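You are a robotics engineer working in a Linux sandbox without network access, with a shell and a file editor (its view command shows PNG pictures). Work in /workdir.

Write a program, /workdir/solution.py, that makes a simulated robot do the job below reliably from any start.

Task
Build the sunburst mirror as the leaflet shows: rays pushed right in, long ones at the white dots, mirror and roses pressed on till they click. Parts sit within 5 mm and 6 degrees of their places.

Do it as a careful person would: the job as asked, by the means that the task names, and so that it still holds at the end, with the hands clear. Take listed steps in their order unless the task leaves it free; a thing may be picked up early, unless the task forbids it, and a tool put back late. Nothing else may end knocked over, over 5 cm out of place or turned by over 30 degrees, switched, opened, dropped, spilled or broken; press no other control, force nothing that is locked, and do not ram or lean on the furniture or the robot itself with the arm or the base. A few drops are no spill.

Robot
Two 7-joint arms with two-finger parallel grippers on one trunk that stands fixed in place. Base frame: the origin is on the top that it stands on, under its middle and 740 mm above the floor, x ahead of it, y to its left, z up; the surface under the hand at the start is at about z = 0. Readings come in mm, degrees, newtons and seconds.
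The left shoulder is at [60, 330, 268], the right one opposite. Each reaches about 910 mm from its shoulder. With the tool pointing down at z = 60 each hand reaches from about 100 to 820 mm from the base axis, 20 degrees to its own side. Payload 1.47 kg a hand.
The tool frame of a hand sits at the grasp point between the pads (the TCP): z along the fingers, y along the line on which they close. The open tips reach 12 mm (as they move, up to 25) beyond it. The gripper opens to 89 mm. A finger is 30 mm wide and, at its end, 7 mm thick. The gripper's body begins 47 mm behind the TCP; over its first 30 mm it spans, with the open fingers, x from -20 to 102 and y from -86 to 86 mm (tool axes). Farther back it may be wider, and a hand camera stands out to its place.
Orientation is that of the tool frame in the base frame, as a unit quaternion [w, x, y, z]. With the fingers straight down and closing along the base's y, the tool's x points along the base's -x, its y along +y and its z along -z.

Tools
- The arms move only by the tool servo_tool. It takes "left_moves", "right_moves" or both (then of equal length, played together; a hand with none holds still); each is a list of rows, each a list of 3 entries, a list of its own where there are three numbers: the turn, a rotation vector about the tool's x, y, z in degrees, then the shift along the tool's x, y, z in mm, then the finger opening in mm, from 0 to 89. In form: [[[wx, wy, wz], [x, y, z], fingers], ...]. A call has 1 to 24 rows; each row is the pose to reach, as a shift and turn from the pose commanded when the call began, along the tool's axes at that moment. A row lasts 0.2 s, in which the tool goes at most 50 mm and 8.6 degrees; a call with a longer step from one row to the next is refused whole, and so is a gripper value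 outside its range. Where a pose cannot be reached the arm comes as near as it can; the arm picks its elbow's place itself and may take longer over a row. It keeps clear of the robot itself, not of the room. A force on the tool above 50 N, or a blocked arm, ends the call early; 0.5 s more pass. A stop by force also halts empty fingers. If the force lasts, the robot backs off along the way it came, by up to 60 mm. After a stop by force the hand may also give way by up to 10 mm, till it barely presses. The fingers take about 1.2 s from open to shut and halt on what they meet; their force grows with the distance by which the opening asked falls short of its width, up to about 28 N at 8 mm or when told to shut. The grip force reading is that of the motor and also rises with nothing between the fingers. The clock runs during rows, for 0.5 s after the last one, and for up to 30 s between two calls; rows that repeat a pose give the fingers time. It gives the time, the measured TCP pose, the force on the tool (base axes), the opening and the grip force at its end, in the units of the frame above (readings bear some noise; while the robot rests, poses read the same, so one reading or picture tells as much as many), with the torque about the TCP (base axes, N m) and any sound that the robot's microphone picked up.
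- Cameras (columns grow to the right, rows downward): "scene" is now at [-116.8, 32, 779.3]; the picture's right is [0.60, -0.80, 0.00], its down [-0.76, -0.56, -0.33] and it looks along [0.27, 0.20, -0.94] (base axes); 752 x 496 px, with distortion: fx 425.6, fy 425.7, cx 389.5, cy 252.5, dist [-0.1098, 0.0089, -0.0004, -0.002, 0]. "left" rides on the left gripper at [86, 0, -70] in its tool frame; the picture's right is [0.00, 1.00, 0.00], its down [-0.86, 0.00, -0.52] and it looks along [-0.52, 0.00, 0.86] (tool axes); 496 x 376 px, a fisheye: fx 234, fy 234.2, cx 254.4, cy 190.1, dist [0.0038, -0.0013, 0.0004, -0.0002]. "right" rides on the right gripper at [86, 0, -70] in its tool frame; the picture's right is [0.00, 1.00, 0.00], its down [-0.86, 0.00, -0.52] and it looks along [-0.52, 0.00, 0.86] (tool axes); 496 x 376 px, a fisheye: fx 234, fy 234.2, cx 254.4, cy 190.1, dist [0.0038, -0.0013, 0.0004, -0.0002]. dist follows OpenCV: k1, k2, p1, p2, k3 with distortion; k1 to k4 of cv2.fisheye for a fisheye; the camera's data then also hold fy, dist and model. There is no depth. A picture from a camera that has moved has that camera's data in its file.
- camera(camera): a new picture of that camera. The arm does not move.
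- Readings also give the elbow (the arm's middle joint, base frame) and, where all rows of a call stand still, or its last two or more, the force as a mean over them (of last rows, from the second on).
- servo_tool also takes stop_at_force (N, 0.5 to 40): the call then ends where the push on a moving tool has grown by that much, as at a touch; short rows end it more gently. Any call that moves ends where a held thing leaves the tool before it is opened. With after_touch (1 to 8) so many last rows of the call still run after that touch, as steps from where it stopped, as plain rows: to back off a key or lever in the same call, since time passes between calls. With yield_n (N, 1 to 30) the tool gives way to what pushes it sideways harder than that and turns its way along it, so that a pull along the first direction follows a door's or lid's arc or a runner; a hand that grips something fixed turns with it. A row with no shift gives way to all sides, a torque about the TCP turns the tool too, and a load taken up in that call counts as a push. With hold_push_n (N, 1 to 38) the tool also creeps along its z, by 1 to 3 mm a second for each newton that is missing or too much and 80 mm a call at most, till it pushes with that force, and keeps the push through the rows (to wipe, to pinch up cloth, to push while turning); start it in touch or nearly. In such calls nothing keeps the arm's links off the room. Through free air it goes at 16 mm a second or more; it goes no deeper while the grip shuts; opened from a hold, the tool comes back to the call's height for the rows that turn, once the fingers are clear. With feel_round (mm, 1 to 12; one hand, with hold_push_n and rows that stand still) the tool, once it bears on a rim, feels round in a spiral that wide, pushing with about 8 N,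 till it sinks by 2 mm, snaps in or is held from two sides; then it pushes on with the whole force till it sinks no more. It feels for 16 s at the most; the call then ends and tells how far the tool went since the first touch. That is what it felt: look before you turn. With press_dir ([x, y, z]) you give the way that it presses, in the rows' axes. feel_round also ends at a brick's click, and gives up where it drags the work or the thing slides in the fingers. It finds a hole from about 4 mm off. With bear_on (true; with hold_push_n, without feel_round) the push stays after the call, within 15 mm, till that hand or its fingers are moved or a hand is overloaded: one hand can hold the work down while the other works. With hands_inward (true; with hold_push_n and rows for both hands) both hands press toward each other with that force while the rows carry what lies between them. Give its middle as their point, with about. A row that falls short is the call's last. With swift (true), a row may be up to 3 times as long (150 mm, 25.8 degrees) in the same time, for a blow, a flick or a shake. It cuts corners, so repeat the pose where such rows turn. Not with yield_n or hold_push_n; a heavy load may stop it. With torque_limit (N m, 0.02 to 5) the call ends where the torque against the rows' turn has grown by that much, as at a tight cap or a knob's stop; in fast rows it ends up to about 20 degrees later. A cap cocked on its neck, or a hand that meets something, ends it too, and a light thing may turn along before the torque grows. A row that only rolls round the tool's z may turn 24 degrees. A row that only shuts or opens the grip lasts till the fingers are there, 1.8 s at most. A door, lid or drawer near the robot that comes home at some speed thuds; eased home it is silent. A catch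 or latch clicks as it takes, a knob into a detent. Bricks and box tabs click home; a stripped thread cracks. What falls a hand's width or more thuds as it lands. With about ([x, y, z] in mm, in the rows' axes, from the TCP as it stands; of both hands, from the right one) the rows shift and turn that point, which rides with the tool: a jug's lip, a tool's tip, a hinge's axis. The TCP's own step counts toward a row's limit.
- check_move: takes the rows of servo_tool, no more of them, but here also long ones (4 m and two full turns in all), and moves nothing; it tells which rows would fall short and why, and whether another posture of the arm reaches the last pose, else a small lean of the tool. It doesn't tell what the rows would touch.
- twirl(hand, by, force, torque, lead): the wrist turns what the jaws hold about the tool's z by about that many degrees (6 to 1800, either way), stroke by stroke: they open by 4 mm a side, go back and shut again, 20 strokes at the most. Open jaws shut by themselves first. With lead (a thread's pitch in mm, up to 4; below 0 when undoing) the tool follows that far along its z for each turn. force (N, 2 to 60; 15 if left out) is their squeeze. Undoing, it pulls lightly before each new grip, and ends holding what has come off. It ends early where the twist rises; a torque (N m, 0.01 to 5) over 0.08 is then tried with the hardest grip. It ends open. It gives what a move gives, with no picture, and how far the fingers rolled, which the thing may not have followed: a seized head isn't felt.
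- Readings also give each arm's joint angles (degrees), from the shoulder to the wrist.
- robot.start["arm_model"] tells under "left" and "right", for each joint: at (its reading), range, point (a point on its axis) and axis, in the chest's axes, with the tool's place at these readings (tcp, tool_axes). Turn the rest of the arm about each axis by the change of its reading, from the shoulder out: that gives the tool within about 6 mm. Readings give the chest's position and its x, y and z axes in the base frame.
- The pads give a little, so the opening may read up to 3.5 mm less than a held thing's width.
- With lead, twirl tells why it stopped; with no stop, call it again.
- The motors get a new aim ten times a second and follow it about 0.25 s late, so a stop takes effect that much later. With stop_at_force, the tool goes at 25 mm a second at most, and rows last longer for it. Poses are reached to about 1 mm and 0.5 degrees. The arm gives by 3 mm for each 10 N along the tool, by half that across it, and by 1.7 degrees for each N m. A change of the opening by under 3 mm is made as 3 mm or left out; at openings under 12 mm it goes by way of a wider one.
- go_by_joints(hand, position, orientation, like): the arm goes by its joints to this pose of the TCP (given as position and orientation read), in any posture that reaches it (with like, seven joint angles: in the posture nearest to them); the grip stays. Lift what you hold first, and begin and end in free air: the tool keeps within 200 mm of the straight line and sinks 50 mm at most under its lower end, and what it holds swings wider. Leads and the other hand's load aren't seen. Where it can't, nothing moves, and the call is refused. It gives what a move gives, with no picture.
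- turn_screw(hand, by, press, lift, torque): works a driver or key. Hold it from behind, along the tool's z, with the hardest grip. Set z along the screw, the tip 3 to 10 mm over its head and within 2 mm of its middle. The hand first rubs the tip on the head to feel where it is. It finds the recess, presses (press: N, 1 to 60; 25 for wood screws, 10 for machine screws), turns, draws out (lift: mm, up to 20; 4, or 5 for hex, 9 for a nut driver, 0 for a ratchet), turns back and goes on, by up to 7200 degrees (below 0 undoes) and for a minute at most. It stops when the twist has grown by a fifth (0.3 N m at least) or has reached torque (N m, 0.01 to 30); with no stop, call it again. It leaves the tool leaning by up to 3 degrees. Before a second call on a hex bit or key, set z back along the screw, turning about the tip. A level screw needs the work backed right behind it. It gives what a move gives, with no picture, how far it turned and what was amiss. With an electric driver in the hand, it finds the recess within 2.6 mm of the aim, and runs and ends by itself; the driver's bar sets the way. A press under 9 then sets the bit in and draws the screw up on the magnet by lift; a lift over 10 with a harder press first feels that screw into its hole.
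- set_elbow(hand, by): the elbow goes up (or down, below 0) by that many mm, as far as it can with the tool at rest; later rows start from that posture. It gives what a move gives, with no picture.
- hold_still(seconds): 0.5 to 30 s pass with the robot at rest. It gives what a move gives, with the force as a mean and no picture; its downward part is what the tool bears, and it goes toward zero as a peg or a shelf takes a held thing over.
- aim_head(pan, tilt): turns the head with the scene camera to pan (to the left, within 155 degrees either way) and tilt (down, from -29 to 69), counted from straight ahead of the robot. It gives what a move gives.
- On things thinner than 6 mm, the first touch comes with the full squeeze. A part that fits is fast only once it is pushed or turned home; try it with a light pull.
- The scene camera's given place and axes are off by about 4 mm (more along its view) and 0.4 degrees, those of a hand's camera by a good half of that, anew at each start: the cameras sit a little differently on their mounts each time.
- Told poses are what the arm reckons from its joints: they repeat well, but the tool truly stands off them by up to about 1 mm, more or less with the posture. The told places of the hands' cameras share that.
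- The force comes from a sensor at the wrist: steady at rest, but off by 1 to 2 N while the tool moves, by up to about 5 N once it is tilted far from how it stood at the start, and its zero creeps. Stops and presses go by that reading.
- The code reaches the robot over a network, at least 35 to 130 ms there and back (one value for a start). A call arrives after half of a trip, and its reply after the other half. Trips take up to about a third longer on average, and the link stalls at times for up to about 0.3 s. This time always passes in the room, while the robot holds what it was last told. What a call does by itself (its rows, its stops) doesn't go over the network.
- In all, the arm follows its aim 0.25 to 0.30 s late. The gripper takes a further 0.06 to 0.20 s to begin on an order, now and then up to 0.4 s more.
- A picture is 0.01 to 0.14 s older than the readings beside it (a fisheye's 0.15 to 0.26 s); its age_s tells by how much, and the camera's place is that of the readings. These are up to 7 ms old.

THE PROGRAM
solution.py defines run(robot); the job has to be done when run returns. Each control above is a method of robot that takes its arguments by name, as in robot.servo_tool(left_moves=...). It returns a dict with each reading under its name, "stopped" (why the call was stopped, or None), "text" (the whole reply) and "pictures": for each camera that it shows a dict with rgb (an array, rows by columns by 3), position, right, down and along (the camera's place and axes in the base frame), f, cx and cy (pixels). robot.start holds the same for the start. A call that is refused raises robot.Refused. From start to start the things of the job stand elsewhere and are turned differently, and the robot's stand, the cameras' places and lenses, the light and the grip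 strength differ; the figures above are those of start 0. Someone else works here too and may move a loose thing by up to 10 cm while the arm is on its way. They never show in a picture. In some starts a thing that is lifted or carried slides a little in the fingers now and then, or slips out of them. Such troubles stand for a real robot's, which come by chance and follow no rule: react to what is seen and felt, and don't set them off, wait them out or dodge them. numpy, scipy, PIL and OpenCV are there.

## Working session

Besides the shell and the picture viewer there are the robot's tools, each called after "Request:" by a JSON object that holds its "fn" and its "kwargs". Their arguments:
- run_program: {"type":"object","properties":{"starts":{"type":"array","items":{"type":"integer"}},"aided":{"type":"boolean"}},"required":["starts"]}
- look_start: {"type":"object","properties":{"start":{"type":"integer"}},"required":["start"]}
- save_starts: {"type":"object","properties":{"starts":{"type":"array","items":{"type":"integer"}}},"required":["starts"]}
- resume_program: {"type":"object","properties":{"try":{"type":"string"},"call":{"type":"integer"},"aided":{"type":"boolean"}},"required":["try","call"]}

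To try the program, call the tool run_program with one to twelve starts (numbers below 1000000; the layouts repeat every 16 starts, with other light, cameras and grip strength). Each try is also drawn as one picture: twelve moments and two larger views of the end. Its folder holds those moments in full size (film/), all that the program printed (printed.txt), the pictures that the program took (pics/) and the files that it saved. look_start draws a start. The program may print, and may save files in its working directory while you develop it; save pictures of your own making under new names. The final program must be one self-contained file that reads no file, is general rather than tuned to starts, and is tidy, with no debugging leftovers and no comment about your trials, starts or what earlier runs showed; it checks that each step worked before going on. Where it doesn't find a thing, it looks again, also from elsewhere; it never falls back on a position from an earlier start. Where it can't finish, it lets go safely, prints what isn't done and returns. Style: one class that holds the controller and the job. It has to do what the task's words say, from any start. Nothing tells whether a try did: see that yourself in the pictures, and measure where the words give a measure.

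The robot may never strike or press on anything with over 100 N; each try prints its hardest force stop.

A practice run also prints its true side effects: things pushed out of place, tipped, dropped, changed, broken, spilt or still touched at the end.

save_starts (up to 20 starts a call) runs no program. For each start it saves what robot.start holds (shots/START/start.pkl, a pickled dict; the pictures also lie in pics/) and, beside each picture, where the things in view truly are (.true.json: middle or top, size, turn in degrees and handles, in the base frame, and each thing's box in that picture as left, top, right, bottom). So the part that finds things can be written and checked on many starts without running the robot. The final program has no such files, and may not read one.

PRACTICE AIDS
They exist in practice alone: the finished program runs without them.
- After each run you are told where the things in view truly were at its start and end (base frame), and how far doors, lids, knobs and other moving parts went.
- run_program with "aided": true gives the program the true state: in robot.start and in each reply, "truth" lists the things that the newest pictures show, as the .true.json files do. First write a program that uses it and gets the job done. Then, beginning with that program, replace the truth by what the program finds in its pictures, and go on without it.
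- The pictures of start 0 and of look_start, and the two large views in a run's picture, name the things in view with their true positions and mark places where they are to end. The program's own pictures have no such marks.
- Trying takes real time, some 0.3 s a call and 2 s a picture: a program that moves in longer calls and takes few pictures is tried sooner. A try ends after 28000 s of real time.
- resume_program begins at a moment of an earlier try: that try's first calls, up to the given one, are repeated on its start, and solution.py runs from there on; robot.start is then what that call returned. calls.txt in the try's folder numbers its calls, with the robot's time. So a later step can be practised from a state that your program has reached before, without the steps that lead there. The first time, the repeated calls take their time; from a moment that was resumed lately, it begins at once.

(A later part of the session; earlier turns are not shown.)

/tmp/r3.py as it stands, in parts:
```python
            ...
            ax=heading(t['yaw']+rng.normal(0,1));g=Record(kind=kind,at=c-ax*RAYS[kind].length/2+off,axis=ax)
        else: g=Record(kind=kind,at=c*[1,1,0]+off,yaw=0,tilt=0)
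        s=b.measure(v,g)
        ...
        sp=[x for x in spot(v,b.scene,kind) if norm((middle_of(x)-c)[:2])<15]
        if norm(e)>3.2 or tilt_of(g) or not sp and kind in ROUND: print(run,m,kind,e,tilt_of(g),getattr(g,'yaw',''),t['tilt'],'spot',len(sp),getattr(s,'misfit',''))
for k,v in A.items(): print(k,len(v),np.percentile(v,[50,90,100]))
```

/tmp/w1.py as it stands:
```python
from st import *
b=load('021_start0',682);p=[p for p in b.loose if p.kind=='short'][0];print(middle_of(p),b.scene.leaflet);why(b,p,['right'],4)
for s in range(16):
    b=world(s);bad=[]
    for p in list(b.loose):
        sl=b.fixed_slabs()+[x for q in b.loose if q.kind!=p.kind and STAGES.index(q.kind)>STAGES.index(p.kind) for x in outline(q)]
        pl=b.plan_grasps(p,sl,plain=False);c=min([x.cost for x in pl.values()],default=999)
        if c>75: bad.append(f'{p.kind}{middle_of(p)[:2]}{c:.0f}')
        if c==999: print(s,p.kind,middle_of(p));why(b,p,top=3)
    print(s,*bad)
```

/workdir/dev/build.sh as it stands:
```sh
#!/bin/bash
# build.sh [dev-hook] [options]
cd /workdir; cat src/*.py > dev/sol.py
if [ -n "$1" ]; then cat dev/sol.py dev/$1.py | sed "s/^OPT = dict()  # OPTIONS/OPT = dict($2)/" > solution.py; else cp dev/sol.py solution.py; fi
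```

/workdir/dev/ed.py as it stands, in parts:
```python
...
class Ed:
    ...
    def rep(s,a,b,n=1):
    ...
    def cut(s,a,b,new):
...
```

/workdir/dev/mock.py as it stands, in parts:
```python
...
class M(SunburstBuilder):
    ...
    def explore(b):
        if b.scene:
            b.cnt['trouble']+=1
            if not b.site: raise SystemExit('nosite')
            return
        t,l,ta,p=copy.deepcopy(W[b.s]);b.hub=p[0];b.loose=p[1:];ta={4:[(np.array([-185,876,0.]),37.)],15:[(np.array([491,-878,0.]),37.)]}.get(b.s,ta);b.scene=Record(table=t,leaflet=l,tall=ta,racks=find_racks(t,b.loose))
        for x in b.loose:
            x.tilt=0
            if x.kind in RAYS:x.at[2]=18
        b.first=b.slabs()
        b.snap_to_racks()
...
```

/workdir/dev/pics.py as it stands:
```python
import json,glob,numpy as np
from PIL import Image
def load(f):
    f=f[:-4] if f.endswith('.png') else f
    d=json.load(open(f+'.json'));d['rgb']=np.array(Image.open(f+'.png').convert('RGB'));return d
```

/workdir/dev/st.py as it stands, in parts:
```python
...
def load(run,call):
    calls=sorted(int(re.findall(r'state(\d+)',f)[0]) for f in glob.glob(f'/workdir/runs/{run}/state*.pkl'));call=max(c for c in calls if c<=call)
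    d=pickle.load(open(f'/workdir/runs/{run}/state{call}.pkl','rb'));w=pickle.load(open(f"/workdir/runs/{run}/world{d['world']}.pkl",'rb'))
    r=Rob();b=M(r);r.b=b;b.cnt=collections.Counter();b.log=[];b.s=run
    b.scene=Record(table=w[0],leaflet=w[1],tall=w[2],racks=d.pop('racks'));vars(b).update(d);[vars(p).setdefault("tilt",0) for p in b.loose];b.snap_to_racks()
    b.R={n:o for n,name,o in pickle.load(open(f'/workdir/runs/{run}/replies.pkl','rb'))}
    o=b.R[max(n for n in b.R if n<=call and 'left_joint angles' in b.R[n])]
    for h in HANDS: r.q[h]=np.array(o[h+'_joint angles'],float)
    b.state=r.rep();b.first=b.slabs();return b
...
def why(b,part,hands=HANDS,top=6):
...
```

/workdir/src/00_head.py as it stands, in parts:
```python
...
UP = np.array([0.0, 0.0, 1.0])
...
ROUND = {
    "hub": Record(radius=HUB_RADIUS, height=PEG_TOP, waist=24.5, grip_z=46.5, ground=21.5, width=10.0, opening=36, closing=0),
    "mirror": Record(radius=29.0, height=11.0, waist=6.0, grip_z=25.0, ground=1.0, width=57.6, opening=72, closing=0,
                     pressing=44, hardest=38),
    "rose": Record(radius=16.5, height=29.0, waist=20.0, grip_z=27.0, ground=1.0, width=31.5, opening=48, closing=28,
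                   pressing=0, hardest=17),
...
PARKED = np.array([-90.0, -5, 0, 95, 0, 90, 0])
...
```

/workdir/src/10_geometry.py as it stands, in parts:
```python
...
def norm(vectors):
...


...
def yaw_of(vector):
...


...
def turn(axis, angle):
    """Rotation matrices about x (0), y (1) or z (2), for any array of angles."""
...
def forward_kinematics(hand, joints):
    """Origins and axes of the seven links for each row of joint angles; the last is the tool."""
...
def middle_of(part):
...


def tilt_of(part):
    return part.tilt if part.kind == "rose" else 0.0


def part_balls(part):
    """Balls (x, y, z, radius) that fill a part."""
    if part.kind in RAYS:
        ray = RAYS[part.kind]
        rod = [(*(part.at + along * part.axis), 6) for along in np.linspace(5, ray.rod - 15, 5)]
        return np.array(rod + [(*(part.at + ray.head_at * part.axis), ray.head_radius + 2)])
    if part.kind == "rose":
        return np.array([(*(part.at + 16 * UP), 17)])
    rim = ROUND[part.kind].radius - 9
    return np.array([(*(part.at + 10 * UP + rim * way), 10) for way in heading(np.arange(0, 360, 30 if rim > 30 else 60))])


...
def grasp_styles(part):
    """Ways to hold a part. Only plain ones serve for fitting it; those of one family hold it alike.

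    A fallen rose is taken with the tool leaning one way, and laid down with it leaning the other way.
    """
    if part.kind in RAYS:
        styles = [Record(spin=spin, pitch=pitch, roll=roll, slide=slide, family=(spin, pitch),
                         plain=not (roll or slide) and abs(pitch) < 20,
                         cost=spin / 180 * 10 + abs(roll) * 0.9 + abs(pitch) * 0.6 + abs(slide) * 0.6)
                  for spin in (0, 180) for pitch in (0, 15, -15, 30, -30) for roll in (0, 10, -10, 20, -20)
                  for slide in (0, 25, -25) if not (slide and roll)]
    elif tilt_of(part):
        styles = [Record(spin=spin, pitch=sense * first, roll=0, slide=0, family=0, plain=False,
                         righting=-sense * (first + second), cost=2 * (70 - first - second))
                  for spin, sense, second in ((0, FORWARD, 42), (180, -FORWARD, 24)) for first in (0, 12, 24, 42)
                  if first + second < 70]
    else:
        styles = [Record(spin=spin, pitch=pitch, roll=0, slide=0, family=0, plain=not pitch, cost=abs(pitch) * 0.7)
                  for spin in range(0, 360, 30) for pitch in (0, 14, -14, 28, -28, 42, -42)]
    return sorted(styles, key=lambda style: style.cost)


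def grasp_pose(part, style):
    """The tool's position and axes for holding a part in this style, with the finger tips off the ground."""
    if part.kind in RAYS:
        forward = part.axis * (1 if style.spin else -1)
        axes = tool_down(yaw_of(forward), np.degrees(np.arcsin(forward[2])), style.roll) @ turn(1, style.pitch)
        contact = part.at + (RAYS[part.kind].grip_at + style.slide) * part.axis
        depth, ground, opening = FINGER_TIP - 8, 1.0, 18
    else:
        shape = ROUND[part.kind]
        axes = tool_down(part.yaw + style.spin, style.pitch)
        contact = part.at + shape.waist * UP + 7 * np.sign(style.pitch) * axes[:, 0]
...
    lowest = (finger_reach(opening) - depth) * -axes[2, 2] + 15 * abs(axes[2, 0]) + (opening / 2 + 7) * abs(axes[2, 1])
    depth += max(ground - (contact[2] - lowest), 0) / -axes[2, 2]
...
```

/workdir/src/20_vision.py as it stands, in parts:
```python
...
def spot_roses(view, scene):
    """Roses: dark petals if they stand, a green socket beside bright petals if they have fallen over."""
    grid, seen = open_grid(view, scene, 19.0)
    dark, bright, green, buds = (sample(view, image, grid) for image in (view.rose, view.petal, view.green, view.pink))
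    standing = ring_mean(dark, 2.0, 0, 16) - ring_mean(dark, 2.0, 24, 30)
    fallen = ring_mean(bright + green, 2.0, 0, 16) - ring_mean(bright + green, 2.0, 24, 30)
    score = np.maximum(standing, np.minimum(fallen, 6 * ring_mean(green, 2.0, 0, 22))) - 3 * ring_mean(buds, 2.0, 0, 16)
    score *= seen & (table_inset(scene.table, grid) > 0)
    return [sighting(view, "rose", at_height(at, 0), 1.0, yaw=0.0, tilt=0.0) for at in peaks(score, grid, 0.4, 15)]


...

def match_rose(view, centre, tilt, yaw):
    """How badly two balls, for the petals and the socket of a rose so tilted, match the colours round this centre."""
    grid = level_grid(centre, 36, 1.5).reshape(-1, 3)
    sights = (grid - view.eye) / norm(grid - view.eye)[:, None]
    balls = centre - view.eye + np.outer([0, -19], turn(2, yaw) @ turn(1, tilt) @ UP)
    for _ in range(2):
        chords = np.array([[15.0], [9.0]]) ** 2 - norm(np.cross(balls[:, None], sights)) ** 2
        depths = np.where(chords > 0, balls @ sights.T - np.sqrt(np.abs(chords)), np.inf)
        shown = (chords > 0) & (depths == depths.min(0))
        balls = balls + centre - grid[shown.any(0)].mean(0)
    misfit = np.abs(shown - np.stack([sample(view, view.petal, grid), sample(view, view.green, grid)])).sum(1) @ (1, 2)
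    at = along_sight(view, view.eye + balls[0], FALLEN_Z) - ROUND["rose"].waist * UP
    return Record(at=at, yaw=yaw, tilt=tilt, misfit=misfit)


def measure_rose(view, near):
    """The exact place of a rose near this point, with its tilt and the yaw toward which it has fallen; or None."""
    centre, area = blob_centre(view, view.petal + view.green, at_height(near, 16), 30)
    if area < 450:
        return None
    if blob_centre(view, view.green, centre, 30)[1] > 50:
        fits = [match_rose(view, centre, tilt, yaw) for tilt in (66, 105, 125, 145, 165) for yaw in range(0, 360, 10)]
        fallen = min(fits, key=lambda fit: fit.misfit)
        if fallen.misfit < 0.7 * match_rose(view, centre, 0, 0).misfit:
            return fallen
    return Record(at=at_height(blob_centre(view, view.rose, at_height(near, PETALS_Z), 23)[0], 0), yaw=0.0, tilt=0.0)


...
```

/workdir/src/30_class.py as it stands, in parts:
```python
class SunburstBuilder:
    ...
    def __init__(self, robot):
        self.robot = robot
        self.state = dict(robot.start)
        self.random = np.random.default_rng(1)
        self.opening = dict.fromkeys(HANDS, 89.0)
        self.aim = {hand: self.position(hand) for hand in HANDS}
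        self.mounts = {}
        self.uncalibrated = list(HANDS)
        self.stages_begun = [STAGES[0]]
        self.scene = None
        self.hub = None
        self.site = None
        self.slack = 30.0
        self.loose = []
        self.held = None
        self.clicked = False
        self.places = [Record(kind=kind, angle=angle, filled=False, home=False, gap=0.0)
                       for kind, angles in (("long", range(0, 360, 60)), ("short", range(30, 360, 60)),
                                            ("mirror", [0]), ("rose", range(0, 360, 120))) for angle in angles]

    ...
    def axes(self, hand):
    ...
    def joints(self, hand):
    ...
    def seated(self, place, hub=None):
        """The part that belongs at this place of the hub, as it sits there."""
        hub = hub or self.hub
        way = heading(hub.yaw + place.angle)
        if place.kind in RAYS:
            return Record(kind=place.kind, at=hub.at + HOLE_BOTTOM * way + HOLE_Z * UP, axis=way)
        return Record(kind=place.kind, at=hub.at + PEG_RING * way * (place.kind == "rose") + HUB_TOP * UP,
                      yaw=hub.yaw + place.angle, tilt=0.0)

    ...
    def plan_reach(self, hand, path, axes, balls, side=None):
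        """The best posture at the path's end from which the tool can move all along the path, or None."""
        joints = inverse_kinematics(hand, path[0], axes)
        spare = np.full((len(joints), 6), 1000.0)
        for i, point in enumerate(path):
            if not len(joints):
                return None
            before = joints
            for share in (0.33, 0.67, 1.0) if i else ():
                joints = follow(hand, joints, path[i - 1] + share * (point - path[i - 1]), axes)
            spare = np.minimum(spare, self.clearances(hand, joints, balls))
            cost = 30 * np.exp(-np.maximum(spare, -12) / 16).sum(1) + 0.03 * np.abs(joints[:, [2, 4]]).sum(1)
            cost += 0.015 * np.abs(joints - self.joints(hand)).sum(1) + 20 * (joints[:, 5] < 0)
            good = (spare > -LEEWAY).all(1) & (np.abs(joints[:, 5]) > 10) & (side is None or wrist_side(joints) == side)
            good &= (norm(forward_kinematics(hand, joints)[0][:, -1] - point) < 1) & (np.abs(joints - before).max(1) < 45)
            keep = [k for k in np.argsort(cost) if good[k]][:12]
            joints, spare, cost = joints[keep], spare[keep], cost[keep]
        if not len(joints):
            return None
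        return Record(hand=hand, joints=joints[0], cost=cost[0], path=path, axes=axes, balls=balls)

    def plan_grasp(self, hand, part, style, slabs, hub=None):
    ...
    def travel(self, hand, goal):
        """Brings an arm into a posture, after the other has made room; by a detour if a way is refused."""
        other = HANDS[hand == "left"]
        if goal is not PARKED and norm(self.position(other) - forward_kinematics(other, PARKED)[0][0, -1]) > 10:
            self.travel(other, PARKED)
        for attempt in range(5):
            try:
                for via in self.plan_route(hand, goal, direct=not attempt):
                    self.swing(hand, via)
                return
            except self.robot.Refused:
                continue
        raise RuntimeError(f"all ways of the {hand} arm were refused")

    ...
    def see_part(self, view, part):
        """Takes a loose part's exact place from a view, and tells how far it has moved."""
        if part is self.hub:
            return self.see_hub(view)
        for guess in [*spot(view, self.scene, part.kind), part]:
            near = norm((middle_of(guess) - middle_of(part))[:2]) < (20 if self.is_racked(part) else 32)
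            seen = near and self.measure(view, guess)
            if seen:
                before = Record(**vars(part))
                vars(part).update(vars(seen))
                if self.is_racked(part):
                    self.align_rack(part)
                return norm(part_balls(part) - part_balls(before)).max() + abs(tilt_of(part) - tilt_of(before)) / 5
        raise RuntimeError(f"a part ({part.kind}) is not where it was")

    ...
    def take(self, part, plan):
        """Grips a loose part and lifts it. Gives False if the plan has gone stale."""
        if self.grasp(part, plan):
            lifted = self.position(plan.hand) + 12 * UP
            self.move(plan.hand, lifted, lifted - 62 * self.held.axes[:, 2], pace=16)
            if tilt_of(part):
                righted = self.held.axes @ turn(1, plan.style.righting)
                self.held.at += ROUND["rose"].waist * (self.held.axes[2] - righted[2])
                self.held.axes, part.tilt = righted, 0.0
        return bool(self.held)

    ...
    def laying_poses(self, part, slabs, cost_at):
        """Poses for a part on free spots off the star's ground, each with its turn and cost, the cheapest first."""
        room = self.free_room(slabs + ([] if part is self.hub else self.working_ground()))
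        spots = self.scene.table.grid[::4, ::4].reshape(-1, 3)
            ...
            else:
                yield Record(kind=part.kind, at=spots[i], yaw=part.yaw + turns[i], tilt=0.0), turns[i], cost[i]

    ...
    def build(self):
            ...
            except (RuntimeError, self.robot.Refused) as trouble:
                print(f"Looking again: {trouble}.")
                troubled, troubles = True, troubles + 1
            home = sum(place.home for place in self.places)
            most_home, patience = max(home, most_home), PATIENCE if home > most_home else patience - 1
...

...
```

```bash
cd /workdir; cat > /tmp/e1.py <<'E'
from ed import Ed
with Ed() as e:
    e.cut('''    elif tilt_of(part):
        styles''','''    else:
        styles = [Record(spin=spin, pitch=pitch, roll=0, slide=0, family=0, plain=not pitch''','''    elif has_fallen(part):
        styles = [Record(spin=yaw_of(part.axis) - part.yaw + spin, pitch=first, roll=0, slide=0, family=0, plain=False,
                         righting=second - first, cost=140 - 2 * abs(second - first))
                  for spin, first, second in ((0, -24, 42), (0, -12, 42), (0, 0, 42), (180, 42, -24), (180, 28, -24))]
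''')
    e.cut('''def tilt_of(part):''','''def part_balls''','''def has_fallen(part):
    return part.kind == "rose" and part.axis[2] < 0.9


''')
    e.rep('''        return np.array([(*(part.at + 16 * UP), 17)])
''','''        petals = part.at + ROUND["rose"].waist * UP
        return np.array([(*petals, 17), (*(petals - 13 * part.axis), 9)])
''')
    e.rep(" + abs(tilt_of(part) - tilt_of(before)) / 5","")
    e.rep("            if tilt_of(part):\n","            if has_fallen(part):\n")
    e.rep("self.held.axes, part.tilt = righted, 0.0","self.held.axes, part.axis = righted, UP")
    e.rep("yaw=hub.yaw + place.angle, tilt=0.0)","yaw=hub.yaw + place.angle, axis=UP)")
    e.rep("yaw=part.yaw + turns[i], tilt=0.0)","yaw=part.yaw + turns[i], axis=UP)")
    e.rep("1.0, yaw=0.0, tilt=0.0) for at","1.0, yaw=0.0, axis=UP) for at")
    e.rep("23)[0], 0), yaw=0.0, tilt=0.0)","23)[0], 0), axis=UP)")
    e.rep("def match_rose(view, centre, tilt, yaw):","def match_rose(view, centre, axis):")
    e.rep("of a rose so tilted, match the colours round this centre","of a rose with this axis, match the colours round a centre")
    e.rep("np.outer([0, -19], turn(2, yaw) @ turn(1, tilt) @ UP)","np.outer([0, -19], axis)")
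    e.rep("Record(at=at, yaw=yaw, tilt=tilt, misfit=misfit)","Record(at=at, axis=axis, misfit=misfit)")
    e.rep("The exact place of a rose near this point, with its tilt and the yaw toward which it has fallen; or None.","The exact place and the axis of a rose, upright or fallen, near this point; or None.")
    e.rep('''        fits = [match_rose(view, centre, tilt, yaw) for tilt in (66, 105, 125, 145, 165) for yaw in range(0, 360, 10)]
''','''        fits = [match_rose(view, centre, turn(2, yaw) @ turn(1, tilt) @ UP)
                for tilt in (66, 105, 125, 145, 165) for yaw in range(0, 360, 10)]
''')
    e.rep("match_rose(view, centre, 0, 0)","match_rose(view, centre, UP)")
    e.rep("contact = part.at + shape.waist * UP + 7 * np.sign(style.pitch) * axes[:, 0]","contact = part.at + shape.waist * UP + (0 if has_fallen(part) else 7) * np.sign(style.pitch) * axes[:, 0]")
    e.rep("            x.tilt=0\n","            vars(x).setdefault('axis',UP)\n")
    e.rep("[vars(p).setdefault(\"tilt\",0)","[vars(p).setdefault(\"axis\",UP)") if 0 else None
    # shunning poses at which things went wrong
    e.rep("        self.slack = 30.0\n","        self.slack = 30.0\n        self.last_goal = None\n        self.shunned = []\n")
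    e.rep('''        return Record(hand=hand, joints=joints[0], cost=cost[0], path=path, axes=axes, balls=balls)
''','''        failures = sum(goal.hand == hand and norm(goal.position - path[-1]) < 20 and norm(goal.axes - axes).max() < 0.15
                       for goal in self.shunned)
        return Record(hand=hand, joints=joints[0], cost=cost[0] + 40 * failures, path=path, axes=axes, balls=balls)
''')
    e.rep('''            self.travel(other, PARKED)
        for attempt in range(5):''','''            self.travel(other, PARKED)
        origins, frames = forward_kinematics(hand, goal)
        self.last_goal = Record(hand=hand, position=origins[0, -1], axes=frames[0, -1])
        for attempt in range(5):''')
    e.rep('''                print(f"Looking again: {trouble}.")
''','''                print(f"Looking again: {trouble}.")
                self.shunned += [self.last_goal] if self.last_goal else []
''')
E
dev/py /tmp/e1.py; sed -i 's/setdefault("tilt",0)/setdefault("axis",UP)/' dev/st.py; dev/build.sh; sed -i 's/r.tilt)/r.axis[2]<0.9)/; s/yaw=0,tilt=0)/yaw=0,axis=UP)/; s/or tilt_of(g) or/or has_fallen(g) or/; s/tilt_of(g),getattr(g,.yaw.,..)/g.axis/; s/if not l.startswith(.take.) or/if not l.startswith("take "+sys.argv[1]) or/' /tmp/r3.py; dev/py /tmp/r3.py rose; sed -i '2d' /tmp/w1.py; dev/py /tmp/w1.py; cat > /tmp/d8.py <<'E'
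from st import *
b=load('022_start16',460);p=[p for p in b.loose if p.kind=='short'][0];print(middle_of(p),b.scene.racks['short'][:2]);why(b,p,top=5)
E
dev/py /tmp/d8.py
```

```text
022_start30 114 rose [-2.1 4.1] [-0.3 0.5 -0.8] 143 spot 1 187.8619155883789
022_start30 138 rose [-2.4 4.3] [-0.3 0.5 -0.8] 143 spot 1 175.5673370361328
022_start30 168 rose [-2 4.1] [-0.3 0.5 -0.8] 143 spot 1 179.1374282836914
022_start30 198 rose [-2.1 4.2] [-0.3 0.5 -0.8] 143 spot 1 175.3006362915039
rose 39 [1.6 3.3 4.9]
rose? 3 [0 0 0]
0
1
2
3
4
5 short[81 -434]89
6 mirror[38 446]76
7 rose[-10 -420]77
8 mirror[160 366]124
9 short[65 -472]78
10
11
12
13
14 mirror[62 427]131
15
[71 436 15] [(([-40., -106]), ([188., -122]), 7.0, 18.0), (([-44., -162]), ([184., -178]), 7.0, 18.0)]
left (180, 30, 0, -25) -4.3 [9 99 260 390 77 16] [-115 29 40 143 159 -48 24]
left (0, 0, 0, -25) -6.1 [-4 78 264 397 111 5] [32 19 -131 170 -146 -27 126]
left (0, -15, 0, -25) -6.8 [24 103 263 399 69 31] [31 -24 -100 157 145 -39 -138]
left (0, -15, -20, 0) -8.4 [13 72 274 422 64 18] [-83 14 -31 155 -158 -39 120]
left (180, 30, -20, 0) -8.4 [-7 85 186 321 48 36] [-98 32 44 147 149 -52 60]
```

```bash
cd /workdir; ls; ls dev; wc -l src/*; cat src/00_head.py src/10_geometry.py
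```

```text
dev
lst.py
pics
runs
shots
solution.py
src
src_016
src_017
src_018
src_021
src_022
start0
base.py
build.sh
cam.py
data.py
e1.py
e10.py
e2.py
e3.py
e4.py
e5.py
e6.py
e7.py
e8.py
e9.py
ed.py
geo.py
h.py
hook.py
jumps.py
kin.py
lg.sh
mock.py
mockall.sh
mont.py
pics.py
py
sh.sh
sol.py
st.py
t1.py
t2.py
t3.py
t4.py
t_close.py
t_kin.py
t_peg.py
t_ref.py
t_self.py
t_survey.py
truth.pkl
worlds.pkl
x1.py
x2.py
x3.py
    82 src/00_head.py
   325 src/10_geometry.py
   515 src/20_vision.py
  1082 src/30_class.py
  2004 total
"""Builds the sunburst mirror: six long rays, six short rays, the mirror, then three roses.

The table is surveyed with all three cameras, the hub is carried to a place where the whole star
fits, and each part is then found again close up, fitted and checked. Lengths are in mm and angles
in degrees, in the base frame unless said otherwise.
"""
from types import SimpleNamespace as Record

import cv2
import numpy as np
from scipy import ndimage
from scipy.optimize import least_squares
from scipy.spatial.transform import Rotation

HANDS = ("left", "right")
UP = np.array([0.0, 0.0, 1.0])

# The kit.
HUB_RADIUS, HUB_TOP = 66.0, 22.5
DOT_RING, DOT_Z = 60.0, 23.0
PEG_RING, PEG_TOP = 48.0, 33.0
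HOLE_Z, HOLE_BOTTOM, HOLE_DEPTH = 12.3, 44.0, 22.0
FUNNEL_DEPTH, FUNNEL_SLOPE = 12.0, 0.2
ROD_RADIUS, RACK_Z, RACK_PITCH = 4.0, 18.0, 40.0
BEAD_RING, BEAD_Z = 26.7, 12.4
SOCKET_RADIUS, PETALS_Z, FALLEN_Z = 8.7, 23.5, 14.0
RAYS = {
    "long": Record(length=161.0, rod=136.0, head_at=149.0, head_radius=10.0, grip_at=82.0,
                   rails=(37.0, 121.0), colour="pink", glare=0.2, width=8.0, opening=26, closing=0),
    "short": Record(length=106.0, rod=89.0, head_at=98.0, head_radius=8.0, grip_at=54.0,
                    rails=(25.0, 81.0), colour="white", glare=1.4, width=8.0, opening=26, closing=0),
}
ROUND = {
    "hub": Record(radius=HUB_RADIUS, height=PEG_TOP, waist=24.5, grip_z=46.5, ground=21.5, width=10.0, opening=36, closing=0),
    "mirror": Record(radius=29.0, height=11.0, waist=6.0, grip_z=25.0, ground=1.0, width=57.6, opening=72, closing=0,
                     pressing=44, hardest=38),
    "rose": Record(radius=16.5, height=29.0, waist=20.0, grip_z=27.0, ground=1.0, width=31.5, opening=48, closing=28,
                   pressing=0, hardest=17),
}
KIT = {**RAYS, **ROUND}
STAGES = ("long", "short", "mirror", "rose")
LEAFLET = Record(width=424.0, depth=202.0, ridge=137.0, height=270.0)
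VASE = Record(radius=37.0, height=150.0, mouth=10.5)

# The robot. Link shapes are those of the right arm; the left arm is its mirror image.
SHOULDER = {"left": np.array([60.0, 330.0, 268.0]), "right": np.array([60.0, -330.0, 268.0])}
JOINT_SIGN = {"left": np.array([-1.0, 1, -1, 1, -1, 1, -1]), "right": np.ones(7)}
JOINT_LOW = np.array([-175.0, -116, -175, -3, -175, -95, -175])
JOINT_HIGH = np.array([175.0, 118, 175, 181, 175, 178, 175])
JOINT_OFFSET = np.array([[0, 0, 0], [0, 0, 0], [0, 0, 293], [52.5, 0, 0], [-77.5, 0, 342.5],
                         [0, 0, 0], [-76, 0, 97.0]])
FLANGE_TO_TCP, FINGER_TIP = 150.0, 25.0
LINK_CAPSULES = [
    (0, (0, 0, -250), (0, 0, 0), 48), (0, (0, 30, 0), (0, 50, 0), 48),
    (1, (0, 85, 0), (0, 85, 110), 40), (1, (0, 55, 115), (0, 0, 125), 44),
    (1, (0, 0, 160), (0, 0, 200), 44), (2, (20, 20, -50), (45, 40, -10), 42),
    (2, (52, 0, 0), (52, -65, 0), 42), (3, (-25, -65, 30), (-77, -65, 90), 38),
    (3, (-77, 0, 100), (-77, 0, 180), 44), (4, (0, -5, -135), (0, -15, -100), 40),
    (4, (0, -60, -80), (0, -60, 0), 34), (5, (0, -10, 0), (0, 20, 0), 42),
    (5, (-76, 0, -5), (-76, 0, 70), 42), (6, (0, 0, -135), (0, 0, -95), 38),
    (6, (0, -28, -72), (0, 28, -72), 30), (6, (50, 0, -82), (88, 0, -76), 22),
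    (6, (-42, 0, -92), (-42, 0, -92), 25),
]
MAST_CAPSULES = [((0, 0, 0), (0, 0, 20), 52), ((-75, 0, 70), (60, 0, 70), 30),
                 ((0, 0, 80), (-100, 0, 750), 28), ((-110, 0, 780), (-110, 0, 820), 75)]
SURVEYING = (-30.0, 0, 115, 0, 89, 0)  # all joints but the first
PARKED = np.array([-90.0, -5, 0, 95, 0, 90, 0])
LEEWAY = np.array([0, 0, 0, 0, 27, 8])  # how much of each of the clearances may be given up at need
CAMERA_AT = np.array([86.0, 0, -70])
ARM_GIVE, GRIP_GIVE = 0.25, 0.3  # mm for each newton: the arm sideways, a held ray at its tip

# The way of working.
SAFE_Z = 60.0  # all that lies on the table is lower
LANE = 25.0  # a ray sets out this far from its place
DROOP = 20.0  # the rays of a lifted hub hang down by up to this much
OVERSHOOT = 0.2  # a ray is pushed this much past the bottom of its hole
FLATS = 8.25  # a rod that reads wider is gripped across its edges, and so is turned wrong for its hole
GOOD_FIT, WORST_FIT = 2.5, 3.2  # a ray is pushed till it is off its place by less than the first, and again from the second
ROOMY = 7.0  # a lane with less room than this is opened by sliding the hub
DETOUR = 55.0  # the cost of laying a part down to take it anew
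PATIENCE = 18  # steps in a row that may pass without another part getting home
MOST_STEPS, MOST_TROUBLES = 110, 12


# ---------------------------------------------------------------- geometry

def norm(vectors):
    return np.linalg.norm(vectors, axis=-1)


def wrap(angle, period=360.0):
    return (angle + period / 2) % period - period / 2


def heading(yaw):
    """Level unit vectors at these angles."""
    yaw = np.radians(yaw)
    return np.stack([np.cos(yaw), np.sin(yaw), np.zeros_like(yaw)], -1)


def yaw_of(vector):
    return np.degrees(np.arctan2(vector[..., 1], vector[..., 0]))


def at_height(point, z):
    return np.array([point[0], point[1], z], float)


def turn(axis, angle):
    """Rotation matrices about x (0), y (1) or z (2), for any array of angles."""
    angle = np.radians(angle)
    i, j = (axis + 1) % 3, (axis + 2) % 3
    matrix = np.zeros(np.shape(angle) + (3, 3))
    matrix[..., axis, axis] = 1
    matrix[..., i, i] = matrix[..., j, j] = np.cos(angle)
    matrix[..., j, i] = np.sin(angle)
    matrix[..., i, j] = -matrix[..., j, i]
    return matrix


def tool_down(yaw, pitch=0.0, roll=0.0):
    """Tool axes with the fingers down and the camera's side toward yaw, then leaned."""
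    return turn(2, yaw) @ turn(0, 180.0) @ turn(1, pitch) @ turn(0, roll)


def segment_distance(points, start, end):
    along = np.subtract(end, start)
    offset = points - start
    share = np.clip(offset @ along / max(along @ along, 1e-9), 0, 1)
    return norm(offset - share[..., None] * along)


def forward_kinematics(hand, joints):
    """Origins and axes of the seven links for each row of joint angles; the last is the tool."""
    angles = np.atleast_2d(joints) * JOINT_SIGN[hand]
    origin, axes = np.tile(SHOULDER[hand], (len(angles), 1)), np.eye(3)
    origins, frames = [], []
    for j in range(7):
        origin = origin + axes @ JOINT_OFFSET[j]
        axes = axes @ turn(1 if j % 2 else 2, angles[:, j])
        origins.append(origin)
        frames.append(axes)
    origins[-1] = origin + FLANGE_TO_TCP * axes[:, :, 2]
    frames[-1] = axes * [-1, -1, 1]
    return np.stack(origins, 1), np.stack(frames, 1)


def inverse_kinematics(hand, position, axes):
    """All postures that put the tool at this pose, for a sweep of the last joint."""
    q7 = np.arange(-162.0, 163, 6)
    wrist_axes = (axes * [-1, -1, 1]) @ turn(2, -q7)
    wrist = position - FLANGE_TO_TCP * axes[:, 2] - wrist_axes @ JOINT_OFFSET[6]
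    back = np.einsum("nji,nj->ni", wrist_axes, SHOULDER[hand] - wrist)
    upper, fore = JOINT_OFFSET[2] + JOINT_OFFSET[3], JOINT_OFFSET[4]
    straight = np.arctan2(upper[0], upper[2]) - np.arctan2(fore[0], fore[2])
    found = []
    with np.errstate(invalid="ignore"):
        bend = (norm(back) ** 2 - upper @ upper - fore @ fore) / (2 * norm(upper) * norm(fore))
        q4 = np.degrees(np.arccos(bend) + straight)
        arm = turn(1, -q4) @ -upper - fore
        spread = np.arccos(arm[:, 2] / np.hypot(back[:, 0], back[:, 2]))
        for wrist_side in (1, -1):
            q6 = np.degrees(np.arctan2(-back[:, 0], back[:, 2]) + wrist_side * spread)
            q5 = -yaw_of(np.einsum("nij,nj->ni", turn(1, q6), back) * np.sign(arm[:, :1]))
            top = wrist_axes @ turn(1, -q6) @ turn(2, -q5) @ turn(1, -q4)
            for side in (1, -1):
                q1, q3 = yaw_of(side * top[:, :, 2]), yaw_of(side * top[:, 2] * [-1, 1, 0])
                q2 = side * np.degrees(np.arccos(top[:, 2, 2]))
                found.append(np.stack([q1, q2, q3, q4, q5, q6, q7], 1))
        joints = wrap(np.concatenate(found) * JOINT_SIGN[hand])
        return joints[joint_room(joints) > 0]


def joint_room(joints):
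    """Degrees to spare before a joint comes near its end or the elbow near straight."""
    room = np.minimum(joints - JOINT_LOW, JOINT_HIGH - joints).min(-1) - 8
    return np.minimum(room, 2 * (joints[..., 3] - 40))


def wrist_side(joints):
    """Which way round the wrist is: 0 as a rule, else 1 or -1. It can't change over with a load held upright."""
    return np.where(joints[..., 5] > 0, 0, np.sign(joints[..., 4]))


def follow(hand, joints, position, axes):
    """The postures in which a short straight tool move ends: the least change of the joints."""
    for _ in range(2):
        origins, frames = forward_kinematics(hand, joints)
        spin = np.stack([frames[:, j, :, 1 if j % 2 else 2] for j in range(7)], 1)
        spin = spin * JOINT_SIGN[hand][:, None]
        rates = np.concatenate([np.cross(spin, origins[:, -1:] - origins), 200 * spin], 2)
        twist = Rotation.from_matrix(axes @ frames[:, -1].transpose(0, 2, 1)).as_rotvec()
        error = np.concatenate([position - origins[:, -1], 200 * twist], 1)[..., None]
        step = rates @ np.linalg.solve(rates.transpose(0, 2, 1) @ rates + 9 * np.eye(6), error)
        joints = joints + np.degrees(step[..., 0])
    return joints


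def find_route(start, goal, clear, steady, random, rounds, direct):
    """Postures that lead from start to goal by clear, straight legs, or None. Two random trees grow till they meet."""
    def joined(first, second):
        way = np.linspace(first, second, int(norm(second - first) / 3.5) + 3)
        return clear(way[2::8]).all() and clear(way).all()

    if direct and joined(start, goal):
        return [goal]
    trees = [[start]], [[goal]]  # each branch lists the postures that lead to its tip
    for _ in range(rounds):
        for tree, other in (trees, trees[::-1]):
            tips = np.array([branch[-1] for branch in tree])
            aims = random.choice([branch[-1] for branch in other], 60)
            aims = aims + random.normal(0, 1, (60, 7)) * random.choice([10, 50, 150, 400], (60, 1))
            roots = all_distances(aims, tips).argmin(1)
            steps = aims - tips[roots]
            shoots = tips[roots] + steps * random.uniform(8, 45, (60, 1)) / norm(steps)[:, None]
            shoots[:40] += np.clip(steady(shoots[:40]) - shoots[:40], -12, 12)
            grown = clear(np.linspace(tips[roots], shoots, 4)[1:].reshape(-1, 7)).reshape(3, -1).all(0)
            tree += [tree[root] + [shoot] for root, shoot in zip(roots[grown], shoots[grown])]
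        gaps = all_distances(*(np.array([branch[-1] for branch in tree]) for tree in trees))
        for i in np.argsort(gaps.min(1) * random.uniform(1, 1.5, len(gaps)))[:6]:
            out, back = trees[0][i], trees[1][gaps[i].argmin()]
            if not joined(out[-1], back[-1]):
                continue
            nodes, route = out + back[::-1], [0]
            while route[-1] not in (None, len(nodes) - 1):
                ahead = range(len(nodes) - 1 if direct or route[-1] else len(nodes) // 2, route[-1], -1)
                route.append(next((k for k in ahead if joined(nodes[route[-1]], nodes[k])), None))
            if route[-1]:
                return [nodes[k] for k in route[1:]]
    return None


def capsule_balls(start, end, radius):
    count = int(np.ceil(norm(np.subtract(end, start)) / 43)) + 1
    return [(*centre, radius) for centre in np.linspace(start, end, count)]


def arm_balls(hand, opening, load=()):
    """Balls that fill an arm and its load, each with its link and the gaps it is to keep."""
    half, drawn = opening / 2, FINGER_TIP - finger_reach(opening)
    rows = [(link, *ball, 22 if link < 4 else 12, 22)
            for link, *capsule in LINK_CAPSULES for ball in capsule_balls(*capsule)]
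    rows += [(6, 0, side * (half + y), z, 17, 3, own_gap)
             for side in (1, -1) for y, z, own_gap in ((-4, 8 - drawn, 14), (4, -22 - drawn, 16), (26, -54, 22))]
    rows = np.array(rows)
    return Record(link=rows[:, 0].astype(int), centre=rows[:, 1:4] * np.where(rows[:, :1] < 6, [1, JOINT_SIGN[hand][0], 1], 1),
                  radius=rows[:, 4], gap=rows[:, 5], own_gap=rows[:, 6])


def place_balls(hand, joints, balls):
    origins, frames = forward_kinematics(hand, joints)
    return origins[:, balls.link] + np.einsum("nbij,bj->nbi", frames[:, balls.link], balls.centre)


def all_distances(first, second):
    """Distances between each of the first points and each of the second."""
    square = (first ** 2).sum(-1)[..., None] + (second ** 2).sum(-1)[..., None, :]
    return np.sqrt(np.abs(square - 2 * first @ np.swapaxes(second, -1, -2)))


def arm_clearance(hand, centres, balls, other_joints):
    """For each placing of an arm's balls, the mm to spare toward its own links and toward the other arm."""
    other = HANDS[hand == "left"]
    others, size = arm_balls(other, 89), balls.radius + balls.own_gap
    to_other = all_distances(centres, place_balls(other, other_joints, others)[0]) - size[:, None]
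    near, far = balls.link <= 3, balls.link >= 4
    apart = balls.link[far] - balls.link[near, None]
    extra = np.select([apart > 3, (apart == 3) & (balls.link[far] == 4)], [0, 14], -1000)
    to_own = all_distances(centres[:, near], centres[:, far]) - balls.radius[near, None] - size[far] - extra
    return np.minimum(to_own.min((1, 2)), (to_other - others.radius - 12 * (others.link > 0)).min((1, 2)))


def finger_reach(opening):
    """How far the finger tips stand beyond the TCP; they draw back as they open."""
    return np.interp(opening, [0, 40, 58, 75, 89], [FINGER_TIP, FINGER_TIP, 23.5, 19.5, 13])


def finger_balls(opening):
    """Balls (x, y, z, radius in the tool frame) that fill the two fingers."""
    half, tip = opening / 2, finger_reach(opening)
    balls = [(x, half + 3.5, tip - 4, 4) for x in (-11.5, -4, 4, 11.5)]
    balls += [(x, half + 6, tip - 23, 6.5) for x in (-9, 0, 9)]
    balls += [(x, half + 8, tip - 45, 10) for x in (-6, 6)] + [(0, half + 26, -54, 18)]
    return np.concatenate([balls, np.multiply(balls, [1, -1, 1, 1])])


def leaflet_distance(leaflet, points):
    """Distance from the tent-shaped leaflet, below zero inside it."""
    back, side, z = np.moveaxis((points - leaflet.foot) @ turn(2, leaflet.yaw), -1, 0)
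    rear = LEAFLET.depth - LEAFLET.ridge
    faces = np.max([(LEAFLET.ridge * z - LEAFLET.height * back) / np.hypot(LEAFLET.ridge, LEAFLET.height),
                    (rear * z + LEAFLET.height * (back - LEAFLET.depth)) / np.hypot(rear, LEAFLET.height),
                    z - LEAFLET.height], 0)
    ends = np.abs(side) - LEAFLET.width / 2
    return np.where(np.minimum(faces, ends) > 0, np.hypot(faces, ends), np.maximum(faces, ends))


def table_inset(table, points):
    """How far points lie inside the table's edges, below zero beyond them."""
    local = ((points - table.centre) @ turn(2, table.yaw))[..., :2]
    return (table.half - np.abs(local)).min(-1)


def outline(part):
    """A part as upright slabs with round ends: (start, end, radius, top), in the plane."""
    if part.kind in ROUND:
        shape, centre = ROUND[part.kind], part.at[:2]
        return [(centre, centre, shape.radius, HUB_TOP if part.kind == "hub" else part.at[2] + shape.height)]
    ray = RAYS[part.kind]
    head = part.at + ray.head_at * part.axis
    return [(part.at[:2], head[:2], ROD_RADIUS, head[2] + ROD_RADIUS),
            (head[:2], head[:2], ray.head_radius + 1, head[2] + ray.head_radius)]


def lane(seat):
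    """The slabs over which a ray and the fingers pass on the way to its seat."""
    ray = RAYS[seat.kind]
    spans = (0, ray.rod, ROD_RADIUS), (ray.head_at, ray.head_at + LANE, ray.head_radius + 1), (ray.grip_at, ray.grip_at + LANE, 21)
    return [((seat.at + start * seat.axis)[:2], (seat.at + end * seat.axis)[:2], radius, 0) for start, end, radius in spans]


def hub_shift(first, second):
    """About how far apart the rays of two hubs lie."""
    return norm(first.at - second.at) + 2.5 * abs(wrap(first.yaw - second.yaw, 60))


def slab_distance(slabs, points):
    """Distance in the plane from the nearest slab."""
    distance = np.full(points.shape[:-1], 1000.0)
    for start, end, radius, _ in slabs:
        distance = np.minimum(distance, segment_distance(points[..., :2], start, end) - radius)
    return distance


def finger_gap(slabs, position, axes, opening):
    """The least distance between the fingers and any slab."""
    balls = finger_balls(opening)
    centres = position + balls[:, :3] @ axes.T
    return min([(np.maximum(segment_distance(centres[:, :2], start, end) - radius, centres[:, 2] - top) - balls[:, 3]).min()
                for start, end, radius, top in slabs if segment_distance(position[:2], start, end) < radius + 90], default=50)


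def middle_of(part):
    return part.at + part.axis * RAYS[part.kind].length / 2 if part.kind in RAYS else part.at


def has_fallen(part):
    return part.kind == "rose" and part.axis[2] < 0.9


def part_balls(part):
    """Balls (x, y, z, radius) that fill a part."""
    if part.kind in RAYS:
        ray = RAYS[part.kind]
        rod = [(*(part.at + along * part.axis), 6) for along in np.linspace(5, ray.rod - 15, 5)]
        return np.array(rod + [(*(part.at + ray.head_at * part.axis), ray.head_radius + 2)])
    if part.kind == "rose":
        petals = part.at + ROUND["rose"].waist * UP
        return np.array([(*petals, 17), (*(petals - 13 * part.axis), 9)])
    rim = ROUND[part.kind].radius - 9
    return np.array([(*(part.at + 10 * UP + rim * way), 10) for way in heading(np.arange(0, 360, 30 if rim > 30 else 60))])


def cheapest(plans, goals=None):
    """The cheapest of these plans or None; with goals, of those that lead on to one, its cost included."""
    if goals:
        plans = {key: Record(**{**vars(plans[key]), "cost": plans[key].cost + goals[key].cost}, goal=goals[key])
                 for key in plans if key in goals}
    return min(plans.values(), key=lambda plan: plan.cost, default=None)


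def grasp_styles(part):
    """Ways to hold a part. Only plain ones serve for fitting it; those of one family hold it alike.

    A fallen rose is taken with the tool leaning one way, and laid down with it leaning the other way.
    """
    if part.kind in RAYS:
        styles = [Record(spin=spin, pitch=pitch, roll=roll, slide=slide, family=(spin, pitch),
                         plain=not (roll or slide) and abs(pitch) < 20,
                         cost=spin / 180 * 10 + abs(roll) * 0.9 + abs(pitch) * 0.6 + abs(slide) * 0.6)
                  for spin in (0, 180) for pitch in (0, 15, -15, 30, -30) for roll in (0, 10, -10, 20, -20)
                  for slide in (0, 25, -25) if not (slide and roll)]
    elif has_fallen(part):
        styles = [Record(spin=yaw_of(part.axis) - part.yaw + spin, pitch=first, roll=0, slide=0, family=0, plain=False,
                         righting=second - first, cost=140 - 2 * abs(second - first))
                  for spin, first, second in ((0, -24, 42), (0, -12, 42), (0, 0, 42), (180, 42, -24), (180, 28, -24))]
    else:
        styles = [Record(spin=spin, pitch=pitch, roll=0, slide=0, family=0, plain=not pitch, cost=abs(pitch) * 0.7)
                  for spin in range(0, 360, 30) for pitch in (0, 14, -14, 28, -28, 42, -42)]
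    return sorted(styles, key=lambda style: style.cost)


def grasp_pose(part, style):
    """The tool's position and axes for holding a part in this style, with the finger tips off the ground."""
    if part.kind in RAYS:
        forward = part.axis * (1 if style.spin else -1)
        axes = tool_down(yaw_of(forward), np.degrees(np.arcsin(forward[2])), style.roll) @ turn(1, style.pitch)
        contact = part.at + (RAYS[part.kind].grip_at + style.slide) * part.axis
        depth, ground, opening = FINGER_TIP - 8, 1.0, 18
    else:
        shape = ROUND[part.kind]
        axes = tool_down(part.yaw + style.spin, style.pitch)
        contact = part.at + shape.waist * UP + (0 if has_fallen(part) else 7) * np.sign(style.pitch) * axes[:, 0]
        depth, ground, opening = shape.grip_z - shape.waist, max(part.at[2], 0) + shape.ground, shape.width
    lowest = (finger_reach(opening) - depth) * -axes[2, 2] + 15 * abs(axes[2, 0]) + (opening / 2 + 7) * abs(axes[2, 1])
    depth += max(ground - (contact[2] - lowest), 0) / -axes[2, 2]
    return (contact - depth * axes[:, 2], axes) if depth <= finger_reach(opening) else None
```

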